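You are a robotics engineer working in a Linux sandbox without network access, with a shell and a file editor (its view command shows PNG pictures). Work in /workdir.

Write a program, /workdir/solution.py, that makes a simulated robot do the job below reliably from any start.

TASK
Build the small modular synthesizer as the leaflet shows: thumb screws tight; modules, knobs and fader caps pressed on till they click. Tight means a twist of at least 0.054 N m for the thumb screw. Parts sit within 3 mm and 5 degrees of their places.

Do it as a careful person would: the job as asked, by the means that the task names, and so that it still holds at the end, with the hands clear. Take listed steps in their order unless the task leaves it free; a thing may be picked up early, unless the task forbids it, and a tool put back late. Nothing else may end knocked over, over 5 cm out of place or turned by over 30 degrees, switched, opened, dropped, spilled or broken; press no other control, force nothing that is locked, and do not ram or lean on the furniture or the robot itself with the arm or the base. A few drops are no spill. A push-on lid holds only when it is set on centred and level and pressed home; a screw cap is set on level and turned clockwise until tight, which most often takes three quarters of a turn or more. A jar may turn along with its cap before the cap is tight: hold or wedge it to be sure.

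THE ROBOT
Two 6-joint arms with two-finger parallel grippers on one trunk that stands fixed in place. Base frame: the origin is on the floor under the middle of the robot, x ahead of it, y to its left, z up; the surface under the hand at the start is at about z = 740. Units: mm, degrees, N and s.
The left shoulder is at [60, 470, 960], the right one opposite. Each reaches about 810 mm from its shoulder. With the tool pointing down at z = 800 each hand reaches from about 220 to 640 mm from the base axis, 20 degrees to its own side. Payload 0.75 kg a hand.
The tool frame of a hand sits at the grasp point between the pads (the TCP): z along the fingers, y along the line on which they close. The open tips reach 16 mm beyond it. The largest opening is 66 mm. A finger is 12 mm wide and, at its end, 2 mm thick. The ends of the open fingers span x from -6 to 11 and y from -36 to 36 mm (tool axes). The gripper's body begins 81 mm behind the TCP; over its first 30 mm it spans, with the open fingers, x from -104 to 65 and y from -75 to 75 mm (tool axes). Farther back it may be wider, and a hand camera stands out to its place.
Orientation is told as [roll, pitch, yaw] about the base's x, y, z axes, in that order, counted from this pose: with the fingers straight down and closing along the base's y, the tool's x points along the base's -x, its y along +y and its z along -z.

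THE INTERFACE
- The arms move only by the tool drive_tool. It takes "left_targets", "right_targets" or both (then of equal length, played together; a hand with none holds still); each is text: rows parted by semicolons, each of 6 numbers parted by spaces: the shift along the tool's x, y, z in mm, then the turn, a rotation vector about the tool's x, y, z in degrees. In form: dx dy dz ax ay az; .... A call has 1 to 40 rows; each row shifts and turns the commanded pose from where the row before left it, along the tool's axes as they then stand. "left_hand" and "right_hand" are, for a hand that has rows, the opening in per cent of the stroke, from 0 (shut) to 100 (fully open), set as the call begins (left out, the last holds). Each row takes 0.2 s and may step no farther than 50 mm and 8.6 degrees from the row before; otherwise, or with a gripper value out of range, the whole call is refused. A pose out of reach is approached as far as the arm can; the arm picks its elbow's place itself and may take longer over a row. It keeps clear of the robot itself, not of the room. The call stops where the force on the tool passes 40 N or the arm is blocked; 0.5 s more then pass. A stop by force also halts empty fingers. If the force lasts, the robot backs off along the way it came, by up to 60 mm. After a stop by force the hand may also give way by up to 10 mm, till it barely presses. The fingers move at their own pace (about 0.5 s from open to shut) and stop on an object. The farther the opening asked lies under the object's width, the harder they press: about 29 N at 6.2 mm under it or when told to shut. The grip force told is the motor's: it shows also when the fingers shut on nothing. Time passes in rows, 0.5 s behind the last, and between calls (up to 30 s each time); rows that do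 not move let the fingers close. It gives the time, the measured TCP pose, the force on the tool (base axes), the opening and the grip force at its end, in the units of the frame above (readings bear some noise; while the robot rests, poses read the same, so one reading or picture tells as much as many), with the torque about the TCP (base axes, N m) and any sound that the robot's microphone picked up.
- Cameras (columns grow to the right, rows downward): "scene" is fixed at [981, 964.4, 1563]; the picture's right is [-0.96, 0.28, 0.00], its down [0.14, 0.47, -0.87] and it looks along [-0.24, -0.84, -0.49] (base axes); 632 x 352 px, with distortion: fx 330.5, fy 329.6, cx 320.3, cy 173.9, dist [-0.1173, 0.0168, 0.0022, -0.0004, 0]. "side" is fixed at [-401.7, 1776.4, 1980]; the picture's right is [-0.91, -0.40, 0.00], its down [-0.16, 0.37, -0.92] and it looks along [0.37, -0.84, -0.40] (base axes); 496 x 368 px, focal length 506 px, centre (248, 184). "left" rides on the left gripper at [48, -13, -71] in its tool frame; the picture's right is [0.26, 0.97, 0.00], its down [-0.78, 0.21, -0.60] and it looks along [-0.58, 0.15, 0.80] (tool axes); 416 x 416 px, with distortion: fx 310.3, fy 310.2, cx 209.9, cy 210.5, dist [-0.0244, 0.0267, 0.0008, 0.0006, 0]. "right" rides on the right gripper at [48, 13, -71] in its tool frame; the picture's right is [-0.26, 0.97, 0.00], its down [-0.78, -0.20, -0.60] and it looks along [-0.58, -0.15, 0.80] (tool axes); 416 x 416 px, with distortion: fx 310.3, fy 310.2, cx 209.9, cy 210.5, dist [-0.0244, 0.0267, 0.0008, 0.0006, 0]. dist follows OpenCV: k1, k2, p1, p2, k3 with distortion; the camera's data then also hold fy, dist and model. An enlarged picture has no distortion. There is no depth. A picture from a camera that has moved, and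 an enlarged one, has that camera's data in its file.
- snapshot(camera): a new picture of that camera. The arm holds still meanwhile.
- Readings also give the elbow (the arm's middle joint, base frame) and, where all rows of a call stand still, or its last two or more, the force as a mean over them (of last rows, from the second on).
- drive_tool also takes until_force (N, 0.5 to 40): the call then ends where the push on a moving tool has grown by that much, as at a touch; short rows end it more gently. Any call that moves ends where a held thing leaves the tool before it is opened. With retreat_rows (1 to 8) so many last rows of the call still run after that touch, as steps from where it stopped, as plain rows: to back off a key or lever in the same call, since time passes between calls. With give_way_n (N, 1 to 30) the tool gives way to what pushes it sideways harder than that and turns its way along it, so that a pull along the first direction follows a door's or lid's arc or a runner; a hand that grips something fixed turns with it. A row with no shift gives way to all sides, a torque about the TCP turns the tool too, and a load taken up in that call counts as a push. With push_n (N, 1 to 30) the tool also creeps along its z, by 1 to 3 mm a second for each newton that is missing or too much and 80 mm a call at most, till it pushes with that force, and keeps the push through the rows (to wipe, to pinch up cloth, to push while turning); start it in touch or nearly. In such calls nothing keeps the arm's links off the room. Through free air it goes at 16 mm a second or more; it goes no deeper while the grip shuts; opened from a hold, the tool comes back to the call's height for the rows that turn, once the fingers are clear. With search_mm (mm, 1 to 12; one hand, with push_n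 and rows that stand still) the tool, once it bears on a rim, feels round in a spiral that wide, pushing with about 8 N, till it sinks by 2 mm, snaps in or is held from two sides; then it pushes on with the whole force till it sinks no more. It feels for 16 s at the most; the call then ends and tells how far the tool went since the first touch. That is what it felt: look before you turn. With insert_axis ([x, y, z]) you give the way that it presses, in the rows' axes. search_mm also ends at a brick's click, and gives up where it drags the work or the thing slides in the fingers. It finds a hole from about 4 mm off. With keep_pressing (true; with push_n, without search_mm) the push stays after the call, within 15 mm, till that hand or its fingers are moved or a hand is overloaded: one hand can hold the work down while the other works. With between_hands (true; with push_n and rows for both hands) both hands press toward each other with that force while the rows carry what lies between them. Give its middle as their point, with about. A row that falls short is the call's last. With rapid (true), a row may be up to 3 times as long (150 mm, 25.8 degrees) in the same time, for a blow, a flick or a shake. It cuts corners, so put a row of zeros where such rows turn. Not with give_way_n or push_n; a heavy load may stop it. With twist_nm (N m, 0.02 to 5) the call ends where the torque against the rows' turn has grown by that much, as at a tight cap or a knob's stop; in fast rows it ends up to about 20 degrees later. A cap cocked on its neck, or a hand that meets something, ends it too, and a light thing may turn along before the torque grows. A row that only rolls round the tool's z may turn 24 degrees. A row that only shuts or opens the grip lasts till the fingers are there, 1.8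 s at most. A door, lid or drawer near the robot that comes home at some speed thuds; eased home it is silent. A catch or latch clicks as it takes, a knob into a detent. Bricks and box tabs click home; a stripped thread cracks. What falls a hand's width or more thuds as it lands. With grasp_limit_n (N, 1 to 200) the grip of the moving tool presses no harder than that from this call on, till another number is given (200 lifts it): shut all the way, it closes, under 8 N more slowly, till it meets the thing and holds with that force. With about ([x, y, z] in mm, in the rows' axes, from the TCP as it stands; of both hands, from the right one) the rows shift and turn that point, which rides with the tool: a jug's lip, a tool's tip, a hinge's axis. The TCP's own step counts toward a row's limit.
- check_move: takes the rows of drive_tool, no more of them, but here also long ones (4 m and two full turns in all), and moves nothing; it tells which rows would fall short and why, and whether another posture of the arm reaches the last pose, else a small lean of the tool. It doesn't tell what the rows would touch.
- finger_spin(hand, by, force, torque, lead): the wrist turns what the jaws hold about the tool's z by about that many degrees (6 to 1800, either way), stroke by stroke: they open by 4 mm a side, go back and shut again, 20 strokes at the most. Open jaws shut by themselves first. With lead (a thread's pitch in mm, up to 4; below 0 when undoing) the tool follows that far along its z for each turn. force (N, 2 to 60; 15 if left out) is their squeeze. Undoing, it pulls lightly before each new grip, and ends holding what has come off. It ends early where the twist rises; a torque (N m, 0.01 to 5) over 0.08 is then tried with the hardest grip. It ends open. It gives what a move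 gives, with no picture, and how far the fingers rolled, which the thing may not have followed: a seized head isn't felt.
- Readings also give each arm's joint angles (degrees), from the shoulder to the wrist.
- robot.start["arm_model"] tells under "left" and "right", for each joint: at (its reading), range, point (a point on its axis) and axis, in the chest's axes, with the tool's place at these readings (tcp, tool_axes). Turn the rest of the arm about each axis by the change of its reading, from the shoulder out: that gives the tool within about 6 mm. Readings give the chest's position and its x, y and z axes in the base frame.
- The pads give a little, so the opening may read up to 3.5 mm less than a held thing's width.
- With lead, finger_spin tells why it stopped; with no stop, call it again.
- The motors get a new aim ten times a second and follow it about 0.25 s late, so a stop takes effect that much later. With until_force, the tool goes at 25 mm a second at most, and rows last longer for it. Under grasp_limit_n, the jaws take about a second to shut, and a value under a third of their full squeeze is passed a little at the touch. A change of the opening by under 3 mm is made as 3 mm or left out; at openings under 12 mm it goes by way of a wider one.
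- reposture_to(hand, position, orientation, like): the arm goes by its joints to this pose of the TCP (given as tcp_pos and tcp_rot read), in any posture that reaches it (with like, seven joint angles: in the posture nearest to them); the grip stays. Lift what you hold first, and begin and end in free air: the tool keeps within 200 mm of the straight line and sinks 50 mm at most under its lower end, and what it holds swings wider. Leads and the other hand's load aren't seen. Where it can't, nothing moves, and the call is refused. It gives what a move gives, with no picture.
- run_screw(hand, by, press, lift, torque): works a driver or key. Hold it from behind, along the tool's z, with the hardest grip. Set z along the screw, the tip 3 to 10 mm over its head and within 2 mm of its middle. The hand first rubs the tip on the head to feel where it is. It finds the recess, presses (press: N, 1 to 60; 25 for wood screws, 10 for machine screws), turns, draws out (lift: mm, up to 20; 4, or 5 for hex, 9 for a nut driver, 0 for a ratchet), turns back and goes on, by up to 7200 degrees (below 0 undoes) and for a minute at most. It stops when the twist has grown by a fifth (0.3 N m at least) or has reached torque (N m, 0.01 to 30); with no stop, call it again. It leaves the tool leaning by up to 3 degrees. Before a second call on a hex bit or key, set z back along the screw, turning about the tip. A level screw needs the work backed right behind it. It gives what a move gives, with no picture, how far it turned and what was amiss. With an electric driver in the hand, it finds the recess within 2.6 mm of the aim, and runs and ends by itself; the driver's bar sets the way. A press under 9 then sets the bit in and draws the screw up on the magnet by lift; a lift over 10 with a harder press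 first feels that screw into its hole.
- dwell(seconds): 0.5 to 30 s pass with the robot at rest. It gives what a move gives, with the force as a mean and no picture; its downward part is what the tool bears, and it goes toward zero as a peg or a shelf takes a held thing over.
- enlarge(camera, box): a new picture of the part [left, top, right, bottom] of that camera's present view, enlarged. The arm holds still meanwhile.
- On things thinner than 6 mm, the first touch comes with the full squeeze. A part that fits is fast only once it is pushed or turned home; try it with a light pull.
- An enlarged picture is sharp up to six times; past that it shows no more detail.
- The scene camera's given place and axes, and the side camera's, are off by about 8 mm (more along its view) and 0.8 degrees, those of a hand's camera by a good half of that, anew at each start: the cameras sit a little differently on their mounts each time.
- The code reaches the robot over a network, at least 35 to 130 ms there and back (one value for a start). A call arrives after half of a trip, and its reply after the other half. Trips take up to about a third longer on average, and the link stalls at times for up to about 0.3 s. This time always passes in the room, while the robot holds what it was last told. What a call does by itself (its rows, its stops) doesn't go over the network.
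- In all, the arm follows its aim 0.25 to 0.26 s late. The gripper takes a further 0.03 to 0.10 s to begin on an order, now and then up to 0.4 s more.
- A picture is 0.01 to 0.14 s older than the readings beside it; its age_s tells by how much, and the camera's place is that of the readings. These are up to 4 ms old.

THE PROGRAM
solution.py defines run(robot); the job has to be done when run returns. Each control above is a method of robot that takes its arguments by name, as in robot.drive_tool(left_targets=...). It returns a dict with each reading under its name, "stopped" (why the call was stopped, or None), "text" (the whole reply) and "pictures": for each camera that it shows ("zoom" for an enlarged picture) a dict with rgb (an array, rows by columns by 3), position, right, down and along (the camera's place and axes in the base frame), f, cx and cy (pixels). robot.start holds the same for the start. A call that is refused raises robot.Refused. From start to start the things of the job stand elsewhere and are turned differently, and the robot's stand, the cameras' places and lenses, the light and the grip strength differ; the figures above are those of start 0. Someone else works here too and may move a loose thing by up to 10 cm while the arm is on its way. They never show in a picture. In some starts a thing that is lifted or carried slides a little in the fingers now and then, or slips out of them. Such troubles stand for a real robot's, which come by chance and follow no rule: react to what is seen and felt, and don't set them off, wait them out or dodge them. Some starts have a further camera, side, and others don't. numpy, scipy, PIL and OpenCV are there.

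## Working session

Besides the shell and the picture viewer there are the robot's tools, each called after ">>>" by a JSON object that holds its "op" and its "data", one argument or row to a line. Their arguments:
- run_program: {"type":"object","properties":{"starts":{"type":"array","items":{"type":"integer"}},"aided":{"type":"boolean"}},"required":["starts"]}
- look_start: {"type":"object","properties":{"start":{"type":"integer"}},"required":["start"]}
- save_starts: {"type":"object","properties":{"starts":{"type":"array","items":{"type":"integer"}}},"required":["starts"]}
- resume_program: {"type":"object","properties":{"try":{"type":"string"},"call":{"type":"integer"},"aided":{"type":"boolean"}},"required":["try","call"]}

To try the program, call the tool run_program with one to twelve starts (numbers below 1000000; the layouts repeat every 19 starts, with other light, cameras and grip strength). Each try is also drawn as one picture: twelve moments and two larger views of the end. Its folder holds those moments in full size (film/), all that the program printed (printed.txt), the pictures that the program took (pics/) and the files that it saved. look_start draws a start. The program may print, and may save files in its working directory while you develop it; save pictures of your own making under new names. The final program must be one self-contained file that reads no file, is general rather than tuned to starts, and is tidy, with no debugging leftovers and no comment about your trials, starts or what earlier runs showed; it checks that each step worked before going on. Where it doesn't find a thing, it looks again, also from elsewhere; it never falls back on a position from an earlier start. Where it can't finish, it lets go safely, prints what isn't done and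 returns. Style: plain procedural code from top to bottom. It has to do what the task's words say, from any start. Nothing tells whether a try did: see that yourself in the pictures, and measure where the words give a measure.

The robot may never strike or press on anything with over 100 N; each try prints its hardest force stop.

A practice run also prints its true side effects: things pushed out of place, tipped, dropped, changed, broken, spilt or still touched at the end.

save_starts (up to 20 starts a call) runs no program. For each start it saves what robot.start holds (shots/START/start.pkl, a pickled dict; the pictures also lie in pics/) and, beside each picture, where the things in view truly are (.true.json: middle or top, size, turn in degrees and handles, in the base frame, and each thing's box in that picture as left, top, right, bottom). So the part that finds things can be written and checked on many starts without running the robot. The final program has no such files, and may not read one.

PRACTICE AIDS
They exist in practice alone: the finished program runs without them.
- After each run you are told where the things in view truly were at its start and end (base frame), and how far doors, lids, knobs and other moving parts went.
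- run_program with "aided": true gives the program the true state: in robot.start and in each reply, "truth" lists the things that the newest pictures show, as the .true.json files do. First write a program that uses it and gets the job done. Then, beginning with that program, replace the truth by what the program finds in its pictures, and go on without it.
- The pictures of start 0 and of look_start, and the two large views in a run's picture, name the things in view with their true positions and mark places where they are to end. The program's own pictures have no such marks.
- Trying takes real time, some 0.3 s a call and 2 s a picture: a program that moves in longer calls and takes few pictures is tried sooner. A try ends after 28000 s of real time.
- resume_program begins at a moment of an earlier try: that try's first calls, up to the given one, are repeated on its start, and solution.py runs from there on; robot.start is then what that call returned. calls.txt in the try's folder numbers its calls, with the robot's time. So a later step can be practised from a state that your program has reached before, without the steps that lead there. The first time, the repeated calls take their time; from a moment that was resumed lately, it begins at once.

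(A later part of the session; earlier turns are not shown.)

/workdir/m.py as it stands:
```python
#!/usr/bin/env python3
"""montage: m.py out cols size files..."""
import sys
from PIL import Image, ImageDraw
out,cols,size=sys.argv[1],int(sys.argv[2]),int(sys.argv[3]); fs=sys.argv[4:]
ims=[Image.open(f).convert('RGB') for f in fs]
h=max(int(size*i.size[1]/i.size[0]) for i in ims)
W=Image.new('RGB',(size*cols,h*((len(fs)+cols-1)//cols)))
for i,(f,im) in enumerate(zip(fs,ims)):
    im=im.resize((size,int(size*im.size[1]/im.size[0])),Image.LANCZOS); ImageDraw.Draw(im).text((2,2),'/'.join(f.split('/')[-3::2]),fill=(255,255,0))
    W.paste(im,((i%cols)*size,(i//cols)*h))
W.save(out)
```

```bash
cd /workdir && cat src/60* src/65*
```

```text
# ---------------------------------------------------------------- finding things in a picture

UPRIGHT, ON_SIDE, ON_END, OVERTURNED = np.eye(3), about(1, 90), about(0, 90), about(1, 180)
ANY, HALF, FINE, ROUND = range(0, 360, 30), range(0, 180, 30), range(0, 360, 12), (0,)
RESTS = {  # the paints to look for, then the ways to lie: the turn, the height of the origin and the yaws to try
    'case': (['pcb', 'red', 'blue', 'yellow', 'green'], (UPRIGHT, 0, FINE)),
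    'board': (['board'], (UPRIGHT, 0, FINE)), 'holder': (['holder'], (UPRIGHT, 0, FINE[:15])),
    'module': (MODULES, (UPRIGHT, 36, FINE), *((turn(tilt), 24, ANY) for tilt in (11 * X, -25 * X, 25 * Y, -25 * Y))),
    'cheek': (['walnut'], (UPRIGHT, 28, FINE[:15]), (ON_SIDE, 12, FINE[:15]), (ON_END, 70, FINE[:15])),
    'screw': (['steel'], (UPRIGHT, 8.5, ROUND), (about(1, 90), 7, ANY), (OVERTURNED, 5.5, ROUND)),
    'knob': (MODULES, (UPRIGHT, 8, ROUND), (ON_SIDE, 8.7, ANY), (OVERTURNED, 8, ROUND)),
    'cap': (['green'], (UPRIGHT, 8, HALF), (ON_SIDE, 6, ANY), (ON_END, 9, ANY), (OVERTURNED, 8, HALF)),
}
FURNISHINGS = ('case', 'board', 'holder', 'leaflet')


def extent(thing):
    return min(norm(thing.shape['corners'], axis=-1).max(), 15 if thing.family == 'screw' else 999)


def leeway(thing, mm):
    """The doubt of a thing whose outline is uncertain by some mm. The large ones stand flat on the table."""
    doubt = np.repeat([mm, min(mm / extent(thing) / DEG, 12)], 3)
    return np.minimum(doubt, [99, 99, 0.1, 0.03, 0.03, 99]) if thing.family in FURNISHINGS else doubt


def evidence(view, thing):
    """For each paint, how much better than the other known things it explains each pixel; and their distance."""
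    scene, maps = scene_of(known_things([thing]), view), likeness(view)
    depth, first, _ = rendered(view, scene, grid(np.arange(0.5, view.size[0], 2), np.arange(0.5, view.size[1], 2)))
    depth, paint = (cv2.resize(np.float32(image), tuple(view.size), interpolation=cv2.INTER_NEAREST) for image in (depth, scene['paint'][first]))
    near = np.array([cv2.dilate(np.uint8(paint == k), np.ones((5, 5))) for k in range(len(PAINTS))])
    explained, shown = np.max(maps * near, 0), 1 - near[[PAINTS.index('finger'), PAINTS.index('paper')]].max(0)
    if thing.family == 'screw':  # steel is as grey as the board, but it glints
        grey = np.log(view.rgb.mean(-1) + 25)
        glint = cv2.morphologyEx(grey, cv2.MORPH_GRADIENT, np.ones((5, 5))) * (cv2.dilate(near.sum(0, np.uint8), np.ones((3, 3))) == 1)
        explained = explained / (1 + (cv2.blur(glint, (5, 5)) / 0.2) ** 4)
    gains = (maps - explained) * shown
    keys = [k for k in set(thing.shape['paint']) if PAINTS[k] in RESTS[thing.family][0]]
    heat = np.maximum(gains[keys].max(0), 0.7 * gains[PAINTS.index('black')] if thing.family == 'knob' else 0).clip(0)
    return Record(view=view, scene=scene, key=keys[0], heat=heat, maps=np.r_[gains, -heat[None]], depth=depth,
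                  strange=np.float32(explained < 0.35) * shown)


def outline(clues, thing, T, stride):
    """The pixels and paints of a thing at T where it isn't hidden, with a rim of pixels of paint -1."""
    view = clues.view
    corners = np.clip(project(view, apply(T, thing.shape['corners'].reshape(-1, 3))), -view.size, 2 * view.size)
    pixels = grid(*(np.arange(low - stride, high + 2 * stride, stride) for low, high in zip(corners.min(0), corners.max(0))))
    depth, first, _ = rendered(view, scenery([(thing.shape, T)]), pixels)
    shows = (cv2.dilate(np.uint8(first >= 0), np.ones((3, 3))) > 0) & ((first < 0) | (depth < colours_at(clues.depth, pixels) + 12))
    return pixels[shows], np.where(first >= 0, thing.shape['paint'][first], -1)[shows]


def match(clues, thing, T, fineness=20, steps=0):
    """The area (mm2) that a thing explains at T or, with steps, at the best level shift from there; and that pose."""
    view = clues.view
    away = T[:3, 3] - view.camera[:3, 3]
    size = extent(thing) / fineness
    stride = view.focal[0] * size / max(away @ view.camera[:3, 2], 40)
    pixels, paint = outline(clues, thing, T, stride)
    if len(paint) == 0:
        return 0.0, T
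    shifts = stride * grid(np.arange(-steps, steps + 1), np.arange(-steps, steps + 1)).reshape(-1, 1, 2)
    scores = looked_up(clues.maps, paint, pixels + shifts) * len(paint) * size ** 2
    ray = rays_of(view, project(view, T[:3, 3]) + shifts[scores.argmax(), 0])
    return scores.max(), pose(T[:3, :3], view.camera[:3, 3] + ray * away[2] / ray[2]) if steps else T


def ground(scene, point):
    """The height of the first surface under a point."""
    return point[2] - cast(scene, point, -Z[None])[0][0]


def rested(scene, thing, T, limit):
    """The pose T, but on the ground if it has the thing within a limit over or under that."""
    gap = apply(T, thing.shape['marks'][:, :3])[:, 2].min() - ground(scene, T[:3, 3] + 5 * Z)
    return shifted(T, -gap * Z) if abs(gap) < limit else T


def sightings(clues, thing, around, radius, most=4):
    """For each spot within a radius around a point where the thing may be, its likely poses; the best first."""
    view, eye, found = clues.view, clues.view.camera[:3, 3], []
    size = view.focal[0] * extent(thing) / norm(around - eye)
    points = eye + rays_of(view, grid(*map(np.arange, view.size))) * (clues.depth[..., None] - min(extent(thing), 30))
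    heat = cv2.blur(clues.heat, (int(0.8 * size) + 1,) * 2) * (norm((points - around)[..., :2], axis=-1) < radius)
    if extent(thing) < 30:  # a small part stands out from known ground; mats and the floor don't
        heat *= np.clip((0.34 - cv2.blur(clues.strange, (int(6 * size),) * 2, borderType=cv2.BORDER_REPLICATE)) / 0.12, 0, 1)
    for _ in range(most):
        row, column = np.unravel_index(heat.argmax(), heat.shape)
        if heat[row, column] < 0.06:
            break
        cv2.circle(heat, (int(column), int(row)), int(1.3 * size), 0, -1)
        seed = points[row, column]
        floor = ground(clues.scene, seed + 12 * Z) if extent(thing) < 30 else TABLE_TOP
        options = []
        for R, height, yaws in RESTS[thing.family][1:]:
            step = np.ptp(yaws[:2])
            ring = [match(clues, thing, pose(about(2, yaw) @ R, (*seed[:2], floor + height)), 9, 6) for yaw in yaws]
            peaks = [one for k, one in enumerate(ring) if one[0] >= max(ring[k - 1][0], ring[(k + 1) % len(ring)][0])]
            for _, T in sorted(peaks, key=lambda one: -one[0])[:2]:
                for fineness, yaw in ((18, step / 3), (30, step / 8)):
                    score, T = max((match(clues, thing, nudged(T, [0, 0, 0, 0, 0, s * yaw]), fineness, 2) for s in (-1, 0, 1)),
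                                   key=lambda one: one[0])
                options.append((score, T))
        found.append(sorted(options, key=lambda one: -one[0]))
    found.sort(key=lambda options: -options[0][0])
    return [[T for score, T in options[:7] if score > 0.4 * options[0][0]] for options in found if options[0][0] > 0.04 * extent(thing) ** 2]


def trial_fit(thing, all_clues, T, free):
    """Fits the thing to all views from a pose, free or kept to its ground. Gives the pose with the share of its edges and its area found."""
    saved, supports, doubt = belief(), [], leeway(thing, 3 + extent(thing) / 12)
    if not free:
        T, doubt = rested(all_clues[0].scene, thing, T, 6), np.minimum(doubt, leeway(thing, 1) * [99, 99, 1, 1, 1, 99])
    put(thing, T, doubt)
    for clues in all_clues:
        fit(clues.view, [thing], 25)
        supports += [] if thing.support is None else [thing.support]
    T, thing.known = placed(thing), False
    restore(saved)
    area = np.mean([match(clues, thing, T, 30)[0] for clues in all_clues]) / extent(thing) ** 2
    on_its_tip = thing.family == 'screw' and T[2, 2] > 0.5 and T[2, 3] < TABLE_TOP + 25  # there are no holes that low
    return Record(pose=T, support=np.mean(supports or 0) * (not on_its_tip), area=area, free=free)


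def best_first(fits):
    largest = max(0.01, *(one.area for one in fits))
    return sorted(fits, key=lambda one: 0.06 * one.free - one.support - one.area / largest)


def best_pose(thing, all_clues, options):
    """The best fit from some poses. A small thing is then tried there lying in every direction as well."""
    ways = (False,) if thing.family in FURNISHINGS else (False, True)
    fits = best_first([trial_fit(thing, all_clues, T, free) for T in options for free in ways])
    if extent(thing) < 30:
        fits = best_first(fits + [trial_fit(thing, all_clues, T, False) for T in pose(about(2, ANY) @ ON_SIDE, fits[0].pose[:3, 3])])
    log_fits(thing, all_clues, fits)  # dev
    return fits[0]


# ---------------------------------------------------------------- looking round the table

OVERVIEW = 380.0  # distance of the camera for a wide view


def slanted(bearing, lean=30):
    return about(2, bearing) @ about(1, lean) @ Z


def look(arm, point, distance=OVERVIEW, direction=Z, size=None):
    """Aims the camera, takes a picture and updates the model from it."""
    park(other_arm(arm))
    aim_camera(arm, point, distance, direction)
    view = picture(arm) if size is None else picture(arm, point, size)
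    observe(view)
    log_view(view, 'look')  # dev
    return frozen(view)


def table_spots(arm):
    """Points whose wide views cover an arm's half of the table."""
    return [np.array([x, y * arm.out, TABLE_TOP]) for x, y in ((450, 250), (320, 330), (570, 330), (320, 120), (520, 60), (430, 470))]


def silhouettes(views):
    """A view of the fingers alone, dark on bright: in the mean of several views all else is warmer in colour."""
    red, _, blue = np.moveaxis(np.mean([view.rgb for view in views], 0) + 12, -1, 0)
    warmth = red - blue * np.percentile(red / blue, 10)
    rgb = 40 + warmth[..., None] / np.percentile(warmth, 70) * PAINT['table']
    return Record(**{**vars(views[0]), 'rgb': np.float32(rgb), 'fingers': {}})


def fit_fingers(arm, blends):
    """Fits the camera's place on the hand to views of the fingers at known openings. Tells how well they match."""
    saved, fits = belief(), []
    for depth in range(-22, 25, 2):
        restore(saved)
        shifts, scores, supports = np.insert(grid(*[np.arange(-14, 14.1, 0.5)] * 2).reshape(-1, 2), 2, depth, 1), 0, []
        for view, width in blends:
            set_fingers(arm, width)
            view.camera = placed(arm.camera)
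            edges, light = visible_edges(view, [world.table, *arm.fingers], arm.fingers), view.rgb[..., 0].clip(40, 110)
            points = edges.point - (shifts @ view.camera[:3, :3].T)[:, None]
            scores = scores + sum(s * colours_at(light, project(view, points + 0.6 * s * edges.across)).mean(1) for s in SIGNS)
        arm.camera.pose = arm.camera.pose @ pose(at=shifts[scores.argmax()])
        for view, width in blends:
            set_fingers(arm, width)
            fit(view, arm.fingers, 12, things=[world.table, *arm.fingers])
            supports += [finger.support or 0 for finger in arm.fingers]
        fits.append((np.mean(supports), belief()))
    support, best = max(fits, key=lambda one: one[0])
    restore(best)
    log('fingers', arm.name, ''.join('%d' % (9.9 * one[0]) for one in fits), arm.camera.pose[:3, 3])  # dev
    return support


def learn_fingers(arm):
    """Finds how the camera sits on the hand, from the fingers at two openings. Gives some wide views of the table's middle."""
    wide, narrow = [], []
    for x, y in ((330, 400), (420, 250), (300, 150), (450, 60), (330, -20), (470, -30)):
        aim_camera(arm, np.array([x, y * arm.out, TABLE_TOP]), OVERVIEW)
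        wide.append((picture(arm), arm.width))
        set_grip(arm, 20)
        narrow.append((picture(arm), arm.width))
    if fit_fingers(arm, [(silhouettes(views), np.mean(widths)) for views, widths in (zip(*narrow), zip(*wide))]) < 0.7:
        raise Mishap('the fingers are not made out')
    set_fingers(arm, narrow[-1][1])
    return [frozen(view) for view, _ in wide[3:]]


def learn_joints(arm):
    """Finds the errors of an arm's readings from views of the case from several sides."""
    supports = []
    for along, distance, bearing, lean in ((0, 380, 0, 0), (0, 330, 180, 30), (-40, 280, 90, 35), (40, 280, 135, 15), (-80, 240, -90, 10)):
        aim_camera(arm, apply(placed(world.case), (along * arm.out, 0, 30)), distance, slanted(bearing * arm.out, lean))
        view = picture(arm)
        fit(view, landmarks(), 10, picture_shift(view))
        log_view(view, 'joints')  # dev
        supports.append(world.case.support or 0)
    return min(supports) > 0.6


def find_case(arm, views):
    """Finds the case with an arm whose errors aren't known yet, and learns them on it."""
    case, middle = world.case, np.array([430, 0, TABLE_TOP])
    for view in views:
        for options in sightings(evidence(view, case), case, middle, 300, 2)[:1]:
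            saved = belief()
            aim_camera(arm, apply(options[0], 30 * Z), OVERVIEW + 40)
            near = picture(arm)
            clues = evidence(frozen(near), case)
            options = sum(sightings(clues, case, options[0][:3, 3], 120, 2), options[:1])
            put(case, best_pose(case, [clues], options).pose, leeway(case, 80))
            fit(near, [case], 8)
            if learn_joints(arm):
                return True
            restore(saved)
            case.known = False
    return False


def shows_colour(thing, all_clues, T):
    """Whether a knob's coloured top shows in one of the views."""
    for clues in all_clues:
        pixels, paint = outline(clues, thing, T, 2)
        top = paint == clues.key
        if top.sum() > 0.08 * len(top) and looked_up(clues.maps, clues.key, pixels[top]) > 0.15:
            return True
    return False


def shows_holes(all_clues, T):
    """Above or below 0 as the views show dowel holes, or none, in the underside of a cheek at T."""
    score, patch = 0, np.insert(grid(np.arange(-3.5, 4), np.arange(-4, 5)).reshape(-1, 2), 2, -23, 1)
    for view in (clues.view for clues in all_clues):
        if -T[:3, 2] @ unit(view.camera[:3, 3] - apply(T, -23 * Z)) > 0.2:
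            pixels = project(view, apply(T, np.array([patch + y * Y for y in (-45, 45, -25, 0, 25)])))
            light = np.log(colours_at(view.rgb, pixels).mean(-1) + 12).min(1)
            score += np.clip(np.median(light[2:]) - light[:2].max(), 0, 0.3) - 0.15
    log('holes', heading(T[:3, 2]).round(), round(score, 2))  # dev
    return score


def examine(arm, thing, T, plainly=False):
    """Looks closely, from two or three sides, for the thing near pose T, and takes it to be there if it fits."""
    size, point, all_clues, options = extent(thing), T[:3, 3], [], [T]
    thing.known, thing.missed, bearing = False, False, heading(arm.shoulder[:3, 3] - point)
    sides = [slanted(bearing + 60, 25), slanted(bearing - 60, 30)]
    for side in sides:
        all_clues.append(evidence(look(arm, point, max(200 + size, 2.2 * size), side, 30 + 3.2 * size), thing))
        options += sum(sightings(all_clues[-1], thing, point, 10 + size / 2, 1), [])
        if len(all_clues) < 2:
            continue
        best = best_pose(thing, all_clues, options)
        sunk = thing.family == 'screw' and clearance(all_clues[0].scene, best.pose[:3, 3]) < 3.5
        if sunk or best.area < 0.08 or best.support < (0.58 if plainly else 0.45 if thing.family == 'screw' else 0.52):
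            return False
        rivals = [other for other in world.things
                  if other.family == thing.family == 'knob' and other.name != thing.name and not other.known and other.seat is None]
        if abs(best.pose[2, 2]) < 0.7 and len(sides) < 4 and max(best.pose[:3, 2] @ one for one in sides) < 0.45:
            sides.append(slanted(heading(best.pose[:3, 2]), 45))
            options = [best.pose]
        elif thing.family == 'cheek':
            put(thing, max(best.pose @ pose(about(0, (0, 180))), key=lambda T: shows_holes(all_clues, T)), leeway(thing, 1.5))
        elif not rivals or shows_colour(thing, all_clues, best.pose):
            put(thing, best.pose, leeway(thing, 0.7 + size / 100))
    return thing.known


def find(arm, thing, views, plainly=False, first=()):
    """Searches for a thing in the wide views at hand, then in new ones, which are added to them.
    With plainly, it only tries the first views and what clearly shows in them."""
    spots, tried = [*first, *table_spots(arm)], []
    for k in range(2 if plainly else 2 * len(spots)):
        spot = spots[k % len(spots)]
        if k == len(views):
            views.append(look(arm, spot, OVERVIEW, slanted(100 * k, 25 * (k >= len(spots)))))
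        if thing.family not in FURNISHINGS:
            find_moved()
        clues = evidence(views[k], thing)
        for options in sightings(clues, thing, spot, 240)[:2]:
            point = options[0][:3, 3]
            if plainly and thing.family == 'knob' and not shows_colour(thing, [clues], options[0]):
                continue
            taken = any(norm(point - placed(other)[:3, 3]) < 9 for other in known_things() if extent(other) < 30)
            if point[0] > world.edge and not taken and all(norm(point - other) > extent(thing) for other in tried):
                tried.append(point)
                if examine(arm, thing, options[0], plainly):
                    return True
    return False


def nearest_arm(point):
    return min(world.arms, key=lambda arm: norm(arm.shoulder[:3, 3] - point))


def find_again(thing):
    """Looks for a thing where it was last, then around there, then on all of the table."""
    T = placed(thing)
    arm = nearest_arm(T[:3, 3])
    last = [T[:3, 3]] if T[0, 3] > world.edge else []
    return (last and examine(arm, thing, T)) or find(arm, thing, [], first=last) or find(other_arm(arm), thing, [])


def find_moved():
    """Looks for the furnishings that were missed at their places. What stood on one is taken to have gone along."""
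    for base in [thing for thing in world.things if thing.family in FURNISHINGS and thing.missed]:
        outer = base.shape['corners'][0].max(0)[:2]
        load = [thing for thing in known_things([world.table]) if thing.parent is None and thing.family not in FURNISHINGS
                and np.all(abs((inv(placed(base)) @ placed(thing))[:2, 3]) < outer)]
        for thing in load:
            put(thing, placed(thing), 0, base)
        found = find_again(base)
        log('FOUND AGAIN', found, where(base))  # dev
        for thing in load:
            put(thing, placed(thing), leeway(thing, 1.5))
        base.known, base.missed = True, base is world.case and not found
    if world.case.missed:
        raise Mishap('the case is lost')


def find_table_edge(views):
    """The table's near edge is where, with nothing on it, its top sharply ends against the darker floor.
    The robot's own beam makes such a line too, but a nearer one."""
    trials, ys, scores = grid(np.arange(130, 400, 2.0), np.arange(-0.06, 0.061, 0.006)).reshape(-1, 2), np.arange(-350, 351, 10), 0
    lines = np.stack(np.broadcast_arrays(trials[:, :1] + trials[:, 1:] * ys, ys, TABLE_TOP), -1)
    for view in views:
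        scene, light = scene_of(known_things(), view), np.log(cv2.blur(view.rgb.mean(-1), (3, 3)) + 12)
        first = rendered(view, scene, grid(np.arange(0, view.size[0], 4), np.arange(0, view.size[1], 4)))[1]
        bare = cv2.resize(cv2.erode(np.float32(scene['paint'][first] == PAINTS.index('table')), np.ones((5, 5))), tuple(view.size))
        inner, outer = (project(view, lines + 4 * s * X) for s in (1, -1))
        contrast = np.clip((colours_at(light, inner) - colours_at(light, outer)) / 0.2 - 0.5, 0, 1) * in_picture(view, outer)
        scores = scores + np.sum(contrast * (colours_at(bare * likeness(view)[PAINTS.index('table')], inner) > 0.3), 1)
    farthest = trials[scores >= 0.55 * scores.max(), 0].max()
    middle, slant = trials[np.argmax(scores * (trials[:, 0] > farthest - 15))]
    world.edge = max(middle + 200 * abs(slant), NEAREST)
    log('edge', middle, round(slant, 3), scores.max(), scores[abs(trials[:, 0] - middle) > 25].max())  # dev
    return scores.max() > 15


def find_leaflet(views):
    """The leaflet only has to be kept clear of. Around it all is warmer in colour or darker."""
    border = np.r_[np.linspace((-200, -96, 1), (200, -96, 1), 24), *(np.linspace((210 * s, -91, 10), (210 * s, 30, 250), 12) for s in SIGNS)]
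    outward = np.repeat([-Y, -X, X], [24, 12, 12], 0)
    best = np.array([720.0, 0, -90])
    for stride in (1, 0.3):
        trials = best + stride * np.array(list(itertools.product(range(-90, 91, 10), range(-200, 201, 20), range(-24, 25, 3))))
        poses, scores = pose(about(2, trials[:, 2]), trials * [1, 1, 0] + TABLE_TOP * Z), 0
        for view in views:
            pixels = [project(view, apply(poses, border + s * 11 * stride * outward)) for s in (1, -1)]
            change = np.subtract(*(colours_at(np.log(cv2.blur(view.rgb, (3, 3)) + 12), side) for side in pixels))
            contrast = np.maximum((change[..., 0] - change[..., 2]) / 0.12 * (change[..., 2] < 0.3), -change[..., 2] / 0.8)
            scores = scores + np.mean(np.clip(contrast, 0, 1) * in_picture(view, pixels[0]), 1)
        best = trials[scores.argmax()]
    put(new_thing('leaflet'), poses[scores.argmax()], 0)
    log('leaflet', best, scores.max())  # dev
    return scores.max() > 0.8


def find_holder(arm):
    """The holder is under those modules that lie level and in line."""
    holder = new_thing('holder')
    poses = np.array([placed(thing) for thing in known_things() if thing.family == 'module'] or [pose()])
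    T = poses[np.argmin(cdist(poses[:, :3, 3], poses[:, :3, 3]).sum(1))]
    T = pose(about(2, heading(T[:3, 0])), (*T[:2, 3], TABLE_TOP))
    if not examine(arm, holder, T):
        put(holder, T, leeway(holder, 5))


def survey():
    """Learns the arms' errors and finds every thing."""
    left, right = world.left, world.right
    world.case = new_thing('case')
    park(right)
    if not find_case(left, learn_fingers(left)):
        raise Mishap('the case is not found')
    if not find_leaflet([look(left, np.array([600, y, TABLE_TOP]), 480, slanted(180, 30)) for y in (-100, 130)]):
        raise Mishap('the leaflet is not found')
    views = []
    for colour in MODULES:
        find(left, new_thing(colour + ' module'), views)
    find_holder(left)
    park(left)
    learn_fingers(right)
    if not learn_joints(right):
        raise Mishap('the two arms see the case at different places')
    views = []
    if not find(right, new_thing('board'), views):
        raise Mishap('the board is not found')
    if not find_table_edge([look(right, np.array([260, y, TABLE_TOP]), OVERVIEW, slanted(0, 10)) for y in (-150, 0)]):
        raise Mishap("the table's edge is not found")
    knobs = [colour + ' knob' for colour in MODULES if colour != 'green' for _ in MODULES[colour][2]]
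    parts = [new_thing(kind) for kind in ['cheek'] * 2 + knobs + ['cap'] * 2 + ['screw'] * 5]
    for plainly in (True, False):
        for part in parts:
            if not part.known:
                find(right, part, views, plainly and extent(part) < 30)
```

```bash
cd /workdir && dev/seg 031_start83 1800 1990 ' \. [lr] |rel ' 170 | head -70
```

```text
1803.0 GRIP screw 11.8 14 [-1.77 0.61 -0.97]
1803.0 view 286 watch 1_finger:0.57 -1_finger:0.21 1_finger:0.53 holder:0.81 screw:0.66
1803.0 screw [ 538. -420.4 746.4] yaw -144.9 tilt 91.0 in tool [ 0.69 0.11 -0.64] [ 0.76 -0. -0.65]
1809.3 view 287 watch 1_finger:0.57 -1_finger:0.21 1_finger:0.53 board:0.98 red_knob:0.00 yellow_knob:0.73 cap:0.67 cap:0.40 screw:0.96
1809.3 screw [ 369.4 -329.1 812.8] yaw -30.0 tilt 2.2 in tool [ 0.34 0.04 -0.1 ] [ 0.78 -0.01 -0.63]
1811.1 view 288 watch 1_finger:0.57 -1_finger:0.21 1_finger:0.53 board:0.97 red_knob:0.02 yellow_knob:0.72 screw:0.93
1811.1 screw [ 366.2 -329.2 792.7] yaw -29.9 tilt 1.6 in tool [-0.4 0.02 0.23] [ 0.79 -0. -0.61]
1814.7 PECK screw [0. 0. 0.] [ 0.27 0.58 10.44 -0.28 0.07 0.46] [-10. -0. 8.]
1817.0 view 289 watch 1_finger:0.57 -1_finger:0.21 1_finger:0.53 board:0.98 red_knob:0.00 yellow_knob:0.69 screw:0.91
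1817.0 screw [ 368.9 -329.1 789.9] yaw -29.5 tilt 0.6 in tool [-0.7 -0.01 0.44] [ 0.8 -0. -0.59]
1825.9 PECK screw [0. 0. 0.] [ 0.55 -0.13 9.85 0.4 0.01 -0.58] [ 1. -1. 9.]
1828.2 view 290 watch 1_finger:0.57 -1_finger:0.21 1_finger:0.53 board:0.97 red_knob:0.00 yellow_knob:0.70 cap:0.08 screw:0.86
1828.2 screw [ 367.9 -329.7 790.9] yaw -29.9 tilt 0.5 in tool [-0.68 -0.04 0.51] [ 0.81 -0. -0.59]
1833.0 PECK screw [0. 0. 0.] [-0.01 0.54 9.9 0.06 -0.57 -0.12] [-5. -1. 8.]
1835.3 view 291 watch 1_finger:0.57 -1_finger:0.21 1_finger:0.53 board:0.97 red_knob:0.02 yellow_knob:0.69 screw:0.86
1835.3 screw [ 367.9 -329.8 790. ] yaw -29.6 tilt 3.6 in tool [-0.69 0.01 0. ] [ 0.84 -0. -0.54]
1841.1 PECK screw [-1.78 1. 0. ] [-1.47 1.47 10.2 0.38 -0.52 -0.53] [-6. -0. 14.]
1842.3 MISHAP the screw doesn't go into the rack
1850.0 view 292 watch 1_finger:0.57 -1_finger:0.21 1_finger:0.53 holder:0.62 screw:0.89
1850.0 screw [ 533.9 -419.7 773.2] yaw 98.5 tilt 86.1 in tool [-0.44 -0.02 0.2 ] [ 0.78 -0. -0.62]
1856.1 LAID [ 0.47 -0.41 -0.86 -0.71 -0.09 -0.32]
1860.1 REFIT screw False 0.73 [0. 0. 0. 0. 0. 0.]
1860.1 view 293 watch 1_finger:0.57 -1_finger:0.21 1_finger:0.53 board:0.89 screw:0.16
1860.1 screw [ 535.5 -420.8 746.4] yaw -129.8 tilt 91.1 in tool [29.97 3.8 35.44] [ 0.78 0.03 -0.63]
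1860.1 STEP 11 screw
1862.9 view 294 look 1_finger:0.57 -1_finger:0.21 1_finger:0.53
1865.9 view 295 look 1_finger:0.57 -1_finger:0.21 1_finger:0.53
1865.9 fits screw s0.53 a0.12 [ 536. -420. 747.] tilt 92 hz -89 hx 82 | s0.52 a0.13 [ 536. -420. 747.] tilt 92 hz -89 hx -114
1870.8 view 297 look 1_finger:0.57 -1_finger:0.21 1_finger:0.53
1870.8 fits screw s0.42 a0.05 [ 536. -420. 746.] tilt 93 hz -89 hx 84
1875.0 view 299 look 1_finger:0.57 -1_finger:0.21 1_finger:0.53 case:0.62 board:0.82 red_knob:0.86 red_knob:0.03 blue_knob:0.11 blue_knob:0.63 yellow_knob:0.75 white_knob
1878.5 view 300 look 1_finger:0.57 -1_finger:0.21 1_finger:0.53
1881.5 view 301 look 1_finger:0.57 -1_finger:0.21 1_finger:0.53
1881.5 fits screw s0.54 a0.12 [ 536. -421. 744.] tilt 92 hz -90 hx 135 | s0.40 a0.07 [ 536. -418. 741.] tilt 167 hz 69 hx -179
1885.9 view 303 look 1_finger:0.57 -1_finger:0.21 1_finger:0.53
1885.9 fits screw s0.48 a0.04 [ 536. -421. 744.] tilt 92 hz -89 hx 116
1889.1 view 305 look 1_finger:0.57 -1_finger:0.21 1_finger:0.53 blue_knob:0.94
1892.5 view 306 look 1_finger:0.57 -1_finger:0.21 1_finger:0.53 blue_knob:0.65
1892.5 fits screw s0.19 a0.48 [ 655. -382. 747.] tilt 91 hz 64 hx -119
1895.9 view 308 look 1_finger:0.57 -1_finger:0.21 1_finger:0.53 case:0.73 board:0.72 red_knob:0.70 red_knob:0.00 blue_knob:0.13 white_knob:0.75 cap:0.66 cap:0.72
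1898.7 view 309 look 1_finger:0.57 -1_finger:0.21 1_finger:0.53 case:0.95
1901.6 view 310 look 1_finger:0.57 -1_finger:0.21 1_finger:0.53 case:0.98
1901.6 fits screw s0.34 a0.08 [ 343. -101. 794.] tilt 95 hz 2 hx -178 | s0.30 a0.07 [ 340. -100. 793.] tilt 172 hz 51 hx 180
1906.0 view 312 look 1_finger:0.57 -1_finger:0.21 1_finger:0.53 case:0.91
1908.7 view 313 look 1_finger:0.57 -1_finger:0.21 1_finger:0.53 case:0.96
1908.7 fits screw s0.41 a0.05 [393. -90. 791.] tilt 87 hz 30 hx 33 | s0.31 a0.05 [392. -89. 791.] tilt 173 hz 118 hx 173
1913.0 view 315 look 1_finger:0.57 -1_finger:0.21 1_finger:0.53 case:0.78 board:0.77 red_knob:0.76 red_knob:0.00 blue_knob:0.05 yellow_knob:0.54 white_knob:0.75 cap:0.52 
1916.7 view 316 look 1_finger:0.57 -1_finger:0.21 1_finger:0.53 board:1.00
1919.5 view 317 look 1_finger:0.57 -1_finger:0.21 1_finger:0.53 board:1.00
1919.5 fits screw s0.30 a0.38 [ 245. -372. 749.] tilt 94 hz 84 hx -96 | s0.25 a0.32 [ 243. -377. 746.] tilt 178 hz 25 hx -179
1925.6 view 319 look 1_finger:0.57 -1_finger:0.21 1_finger:0.53 board:0.82 blue_knob:0.58
1929.2 view 320 look 1_finger:0.57 -1_finger:0.21 1_finger:0.53 blue_knob:0.97
1932.4 view 321 look 1_finger:0.57 -1_finger:0.21 1_finger:0.53 blue_knob:0.74
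1932.4 fits screw s0.13 a0.56 [ 676. -443. 747.] tilt 91 hz -22 hx 170 | s0.22 a0.41 [ 653. -453. 745.] tilt 87 hz -77 hx -78
1936.8 view 323 look 1_finger:0.57 -1_finger:0.21 1_finger:0.53 blue_knob:0.66
1940.5 view 324 look 1_finger:0.57 -1_finger:0.21 1_finger:0.53 blue_knob:0.66
1940.5 fits screw s0.32 a0.46 [ 653. -453. 747.] tilt 99 hz 180 hx -1 | s0.13 a0.43 [ 655. -454. 745.] tilt 171 hz 22 hx 178
1945.6 view 326 look 1_finger:0.57 -1_finger:0.21 1_finger:0.53 case:0.82 board:0.77 red_knob:0.75 red_knob:0.00 blue_knob:0.14 blue_knob:0.49 yellow_knob:0.77 white_knob
1949.3 view 327 look 1_finger:0.57 -1_finger:0.21 1_finger:0.53 cap:1.00
1953.5 view 328 look 1_finger:0.57 -1_finger:0.21 1_finger:0.53 board:1.00 red_knob:0.00
1953.5 fits screw s0.11 a-0.24 [ 255. -295. 756.] tilt 91 hz 129 hx -59
1957.5 view 330 look 1_finger:0.57 -1_finger:0.21 1_finger:0.53 case:0.70 board:0.72 blue_knob:0.48
1961.5 view 331 look 1_finger:0.57 -1_finger:0.21 1_finger:0.53 board:0.79 red_knob:0.00 yellow_knob:0.77
1964.6 view 332 look 1_finger:0.57 -1_finger:0.21 1_finger:0.53
1968.6 view 333 look 1_finger:0.57 -1_finger:0.21 1_finger:0.53 board:1.00
1968.6 fits screw s0.00 a0.01 [ 251. -297. 759.] tilt 5 hz -88 hx -1 | s0.25 a0.01 [ 250. -297. 759.] tilt 172 hz 136 hx -176
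1974.3 view 335 look 1_finger:0.57 -1_finger:0.21 1_finger:0.53 board:0.86 blue_knob:0.53 yellow_knob:0.84
1977.7 view 336 look 1_finger:0.57 -1_finger:0.21 1_finger:0.53 case:0.67 board:0.81 red_knob:0.81 red_knob:0.07 blue_knob:0.15 blue_knob:0.51 yellow_knob:0.78 white_knob
1982.1 view 337 look 1_finger:0.57 -1_finger:0.21 1_finger:0.53
1985.2 view 338 look 1_finger:0.57 -1_finger:0.21 1_finger:0.53
```

```bash
cd /workdir && ls runs/031_start83 | grep -E '29[3-7]|289|291' ; ls runs/031_start83 | grep -v -E '^[vf][0-9]' | head -40; python3 m.py /tmp/a.png 4 380 runs/031_start83/v289.jpg runs/031_start83/v291.jpg runs/031_start83/v293.jpg runs/031_start83/f295.jpg runs/031_start83/f297.jpg runs/031_start83/v294.jpg runs/031_start83/v295.jpg runs/031_start83/v297.jpg
```

```text
f296.jpg
v289.jpg
v291.jpg
v293.jpg
v294.jpg
v295.jpg
v297.jpg
calls.pkl
calls.txt
cp_s1.pkl
cp_s10.pkl
cp_s11.pkl
cp_s2.pkl
cp_s3.pkl
cp_s4.pkl
cp_s5.pkl
cp_s6.pkl
cp_s7.pkl
cp_s8.pkl
cp_s9.pkl
cp_survey.pkl
film
film.png
log.txt
pics
printed.txt
solution.pyTraceback (most recent call last):
  File "/workdir/m.py", line 6, in <module>
    ims=[Image.open(f).convert('RGB') for f in fs]
         ~~~~~~~~~~^^^
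    fp = builtins.open(filename, "rb")
FileNotFoundError: [Errno 2] No such file or directory: 'runs/031_start83/f295.jpg'
```

View /tmp/a.png

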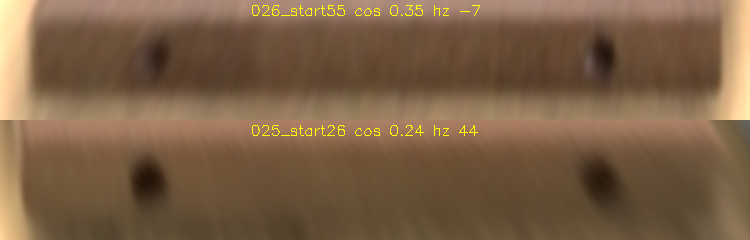

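```bash
cd /workdir && R=runs/031_start83; python3 m.py /tmp/a.png 4 380 $R/v289.jpg $R/v291.jpg $R/v293.jpg $R/f296.jpg $R/f298.jpg $R/v294.jpg $R/v295.jpg $R/v297.jpg
```

```text
(no output)
```

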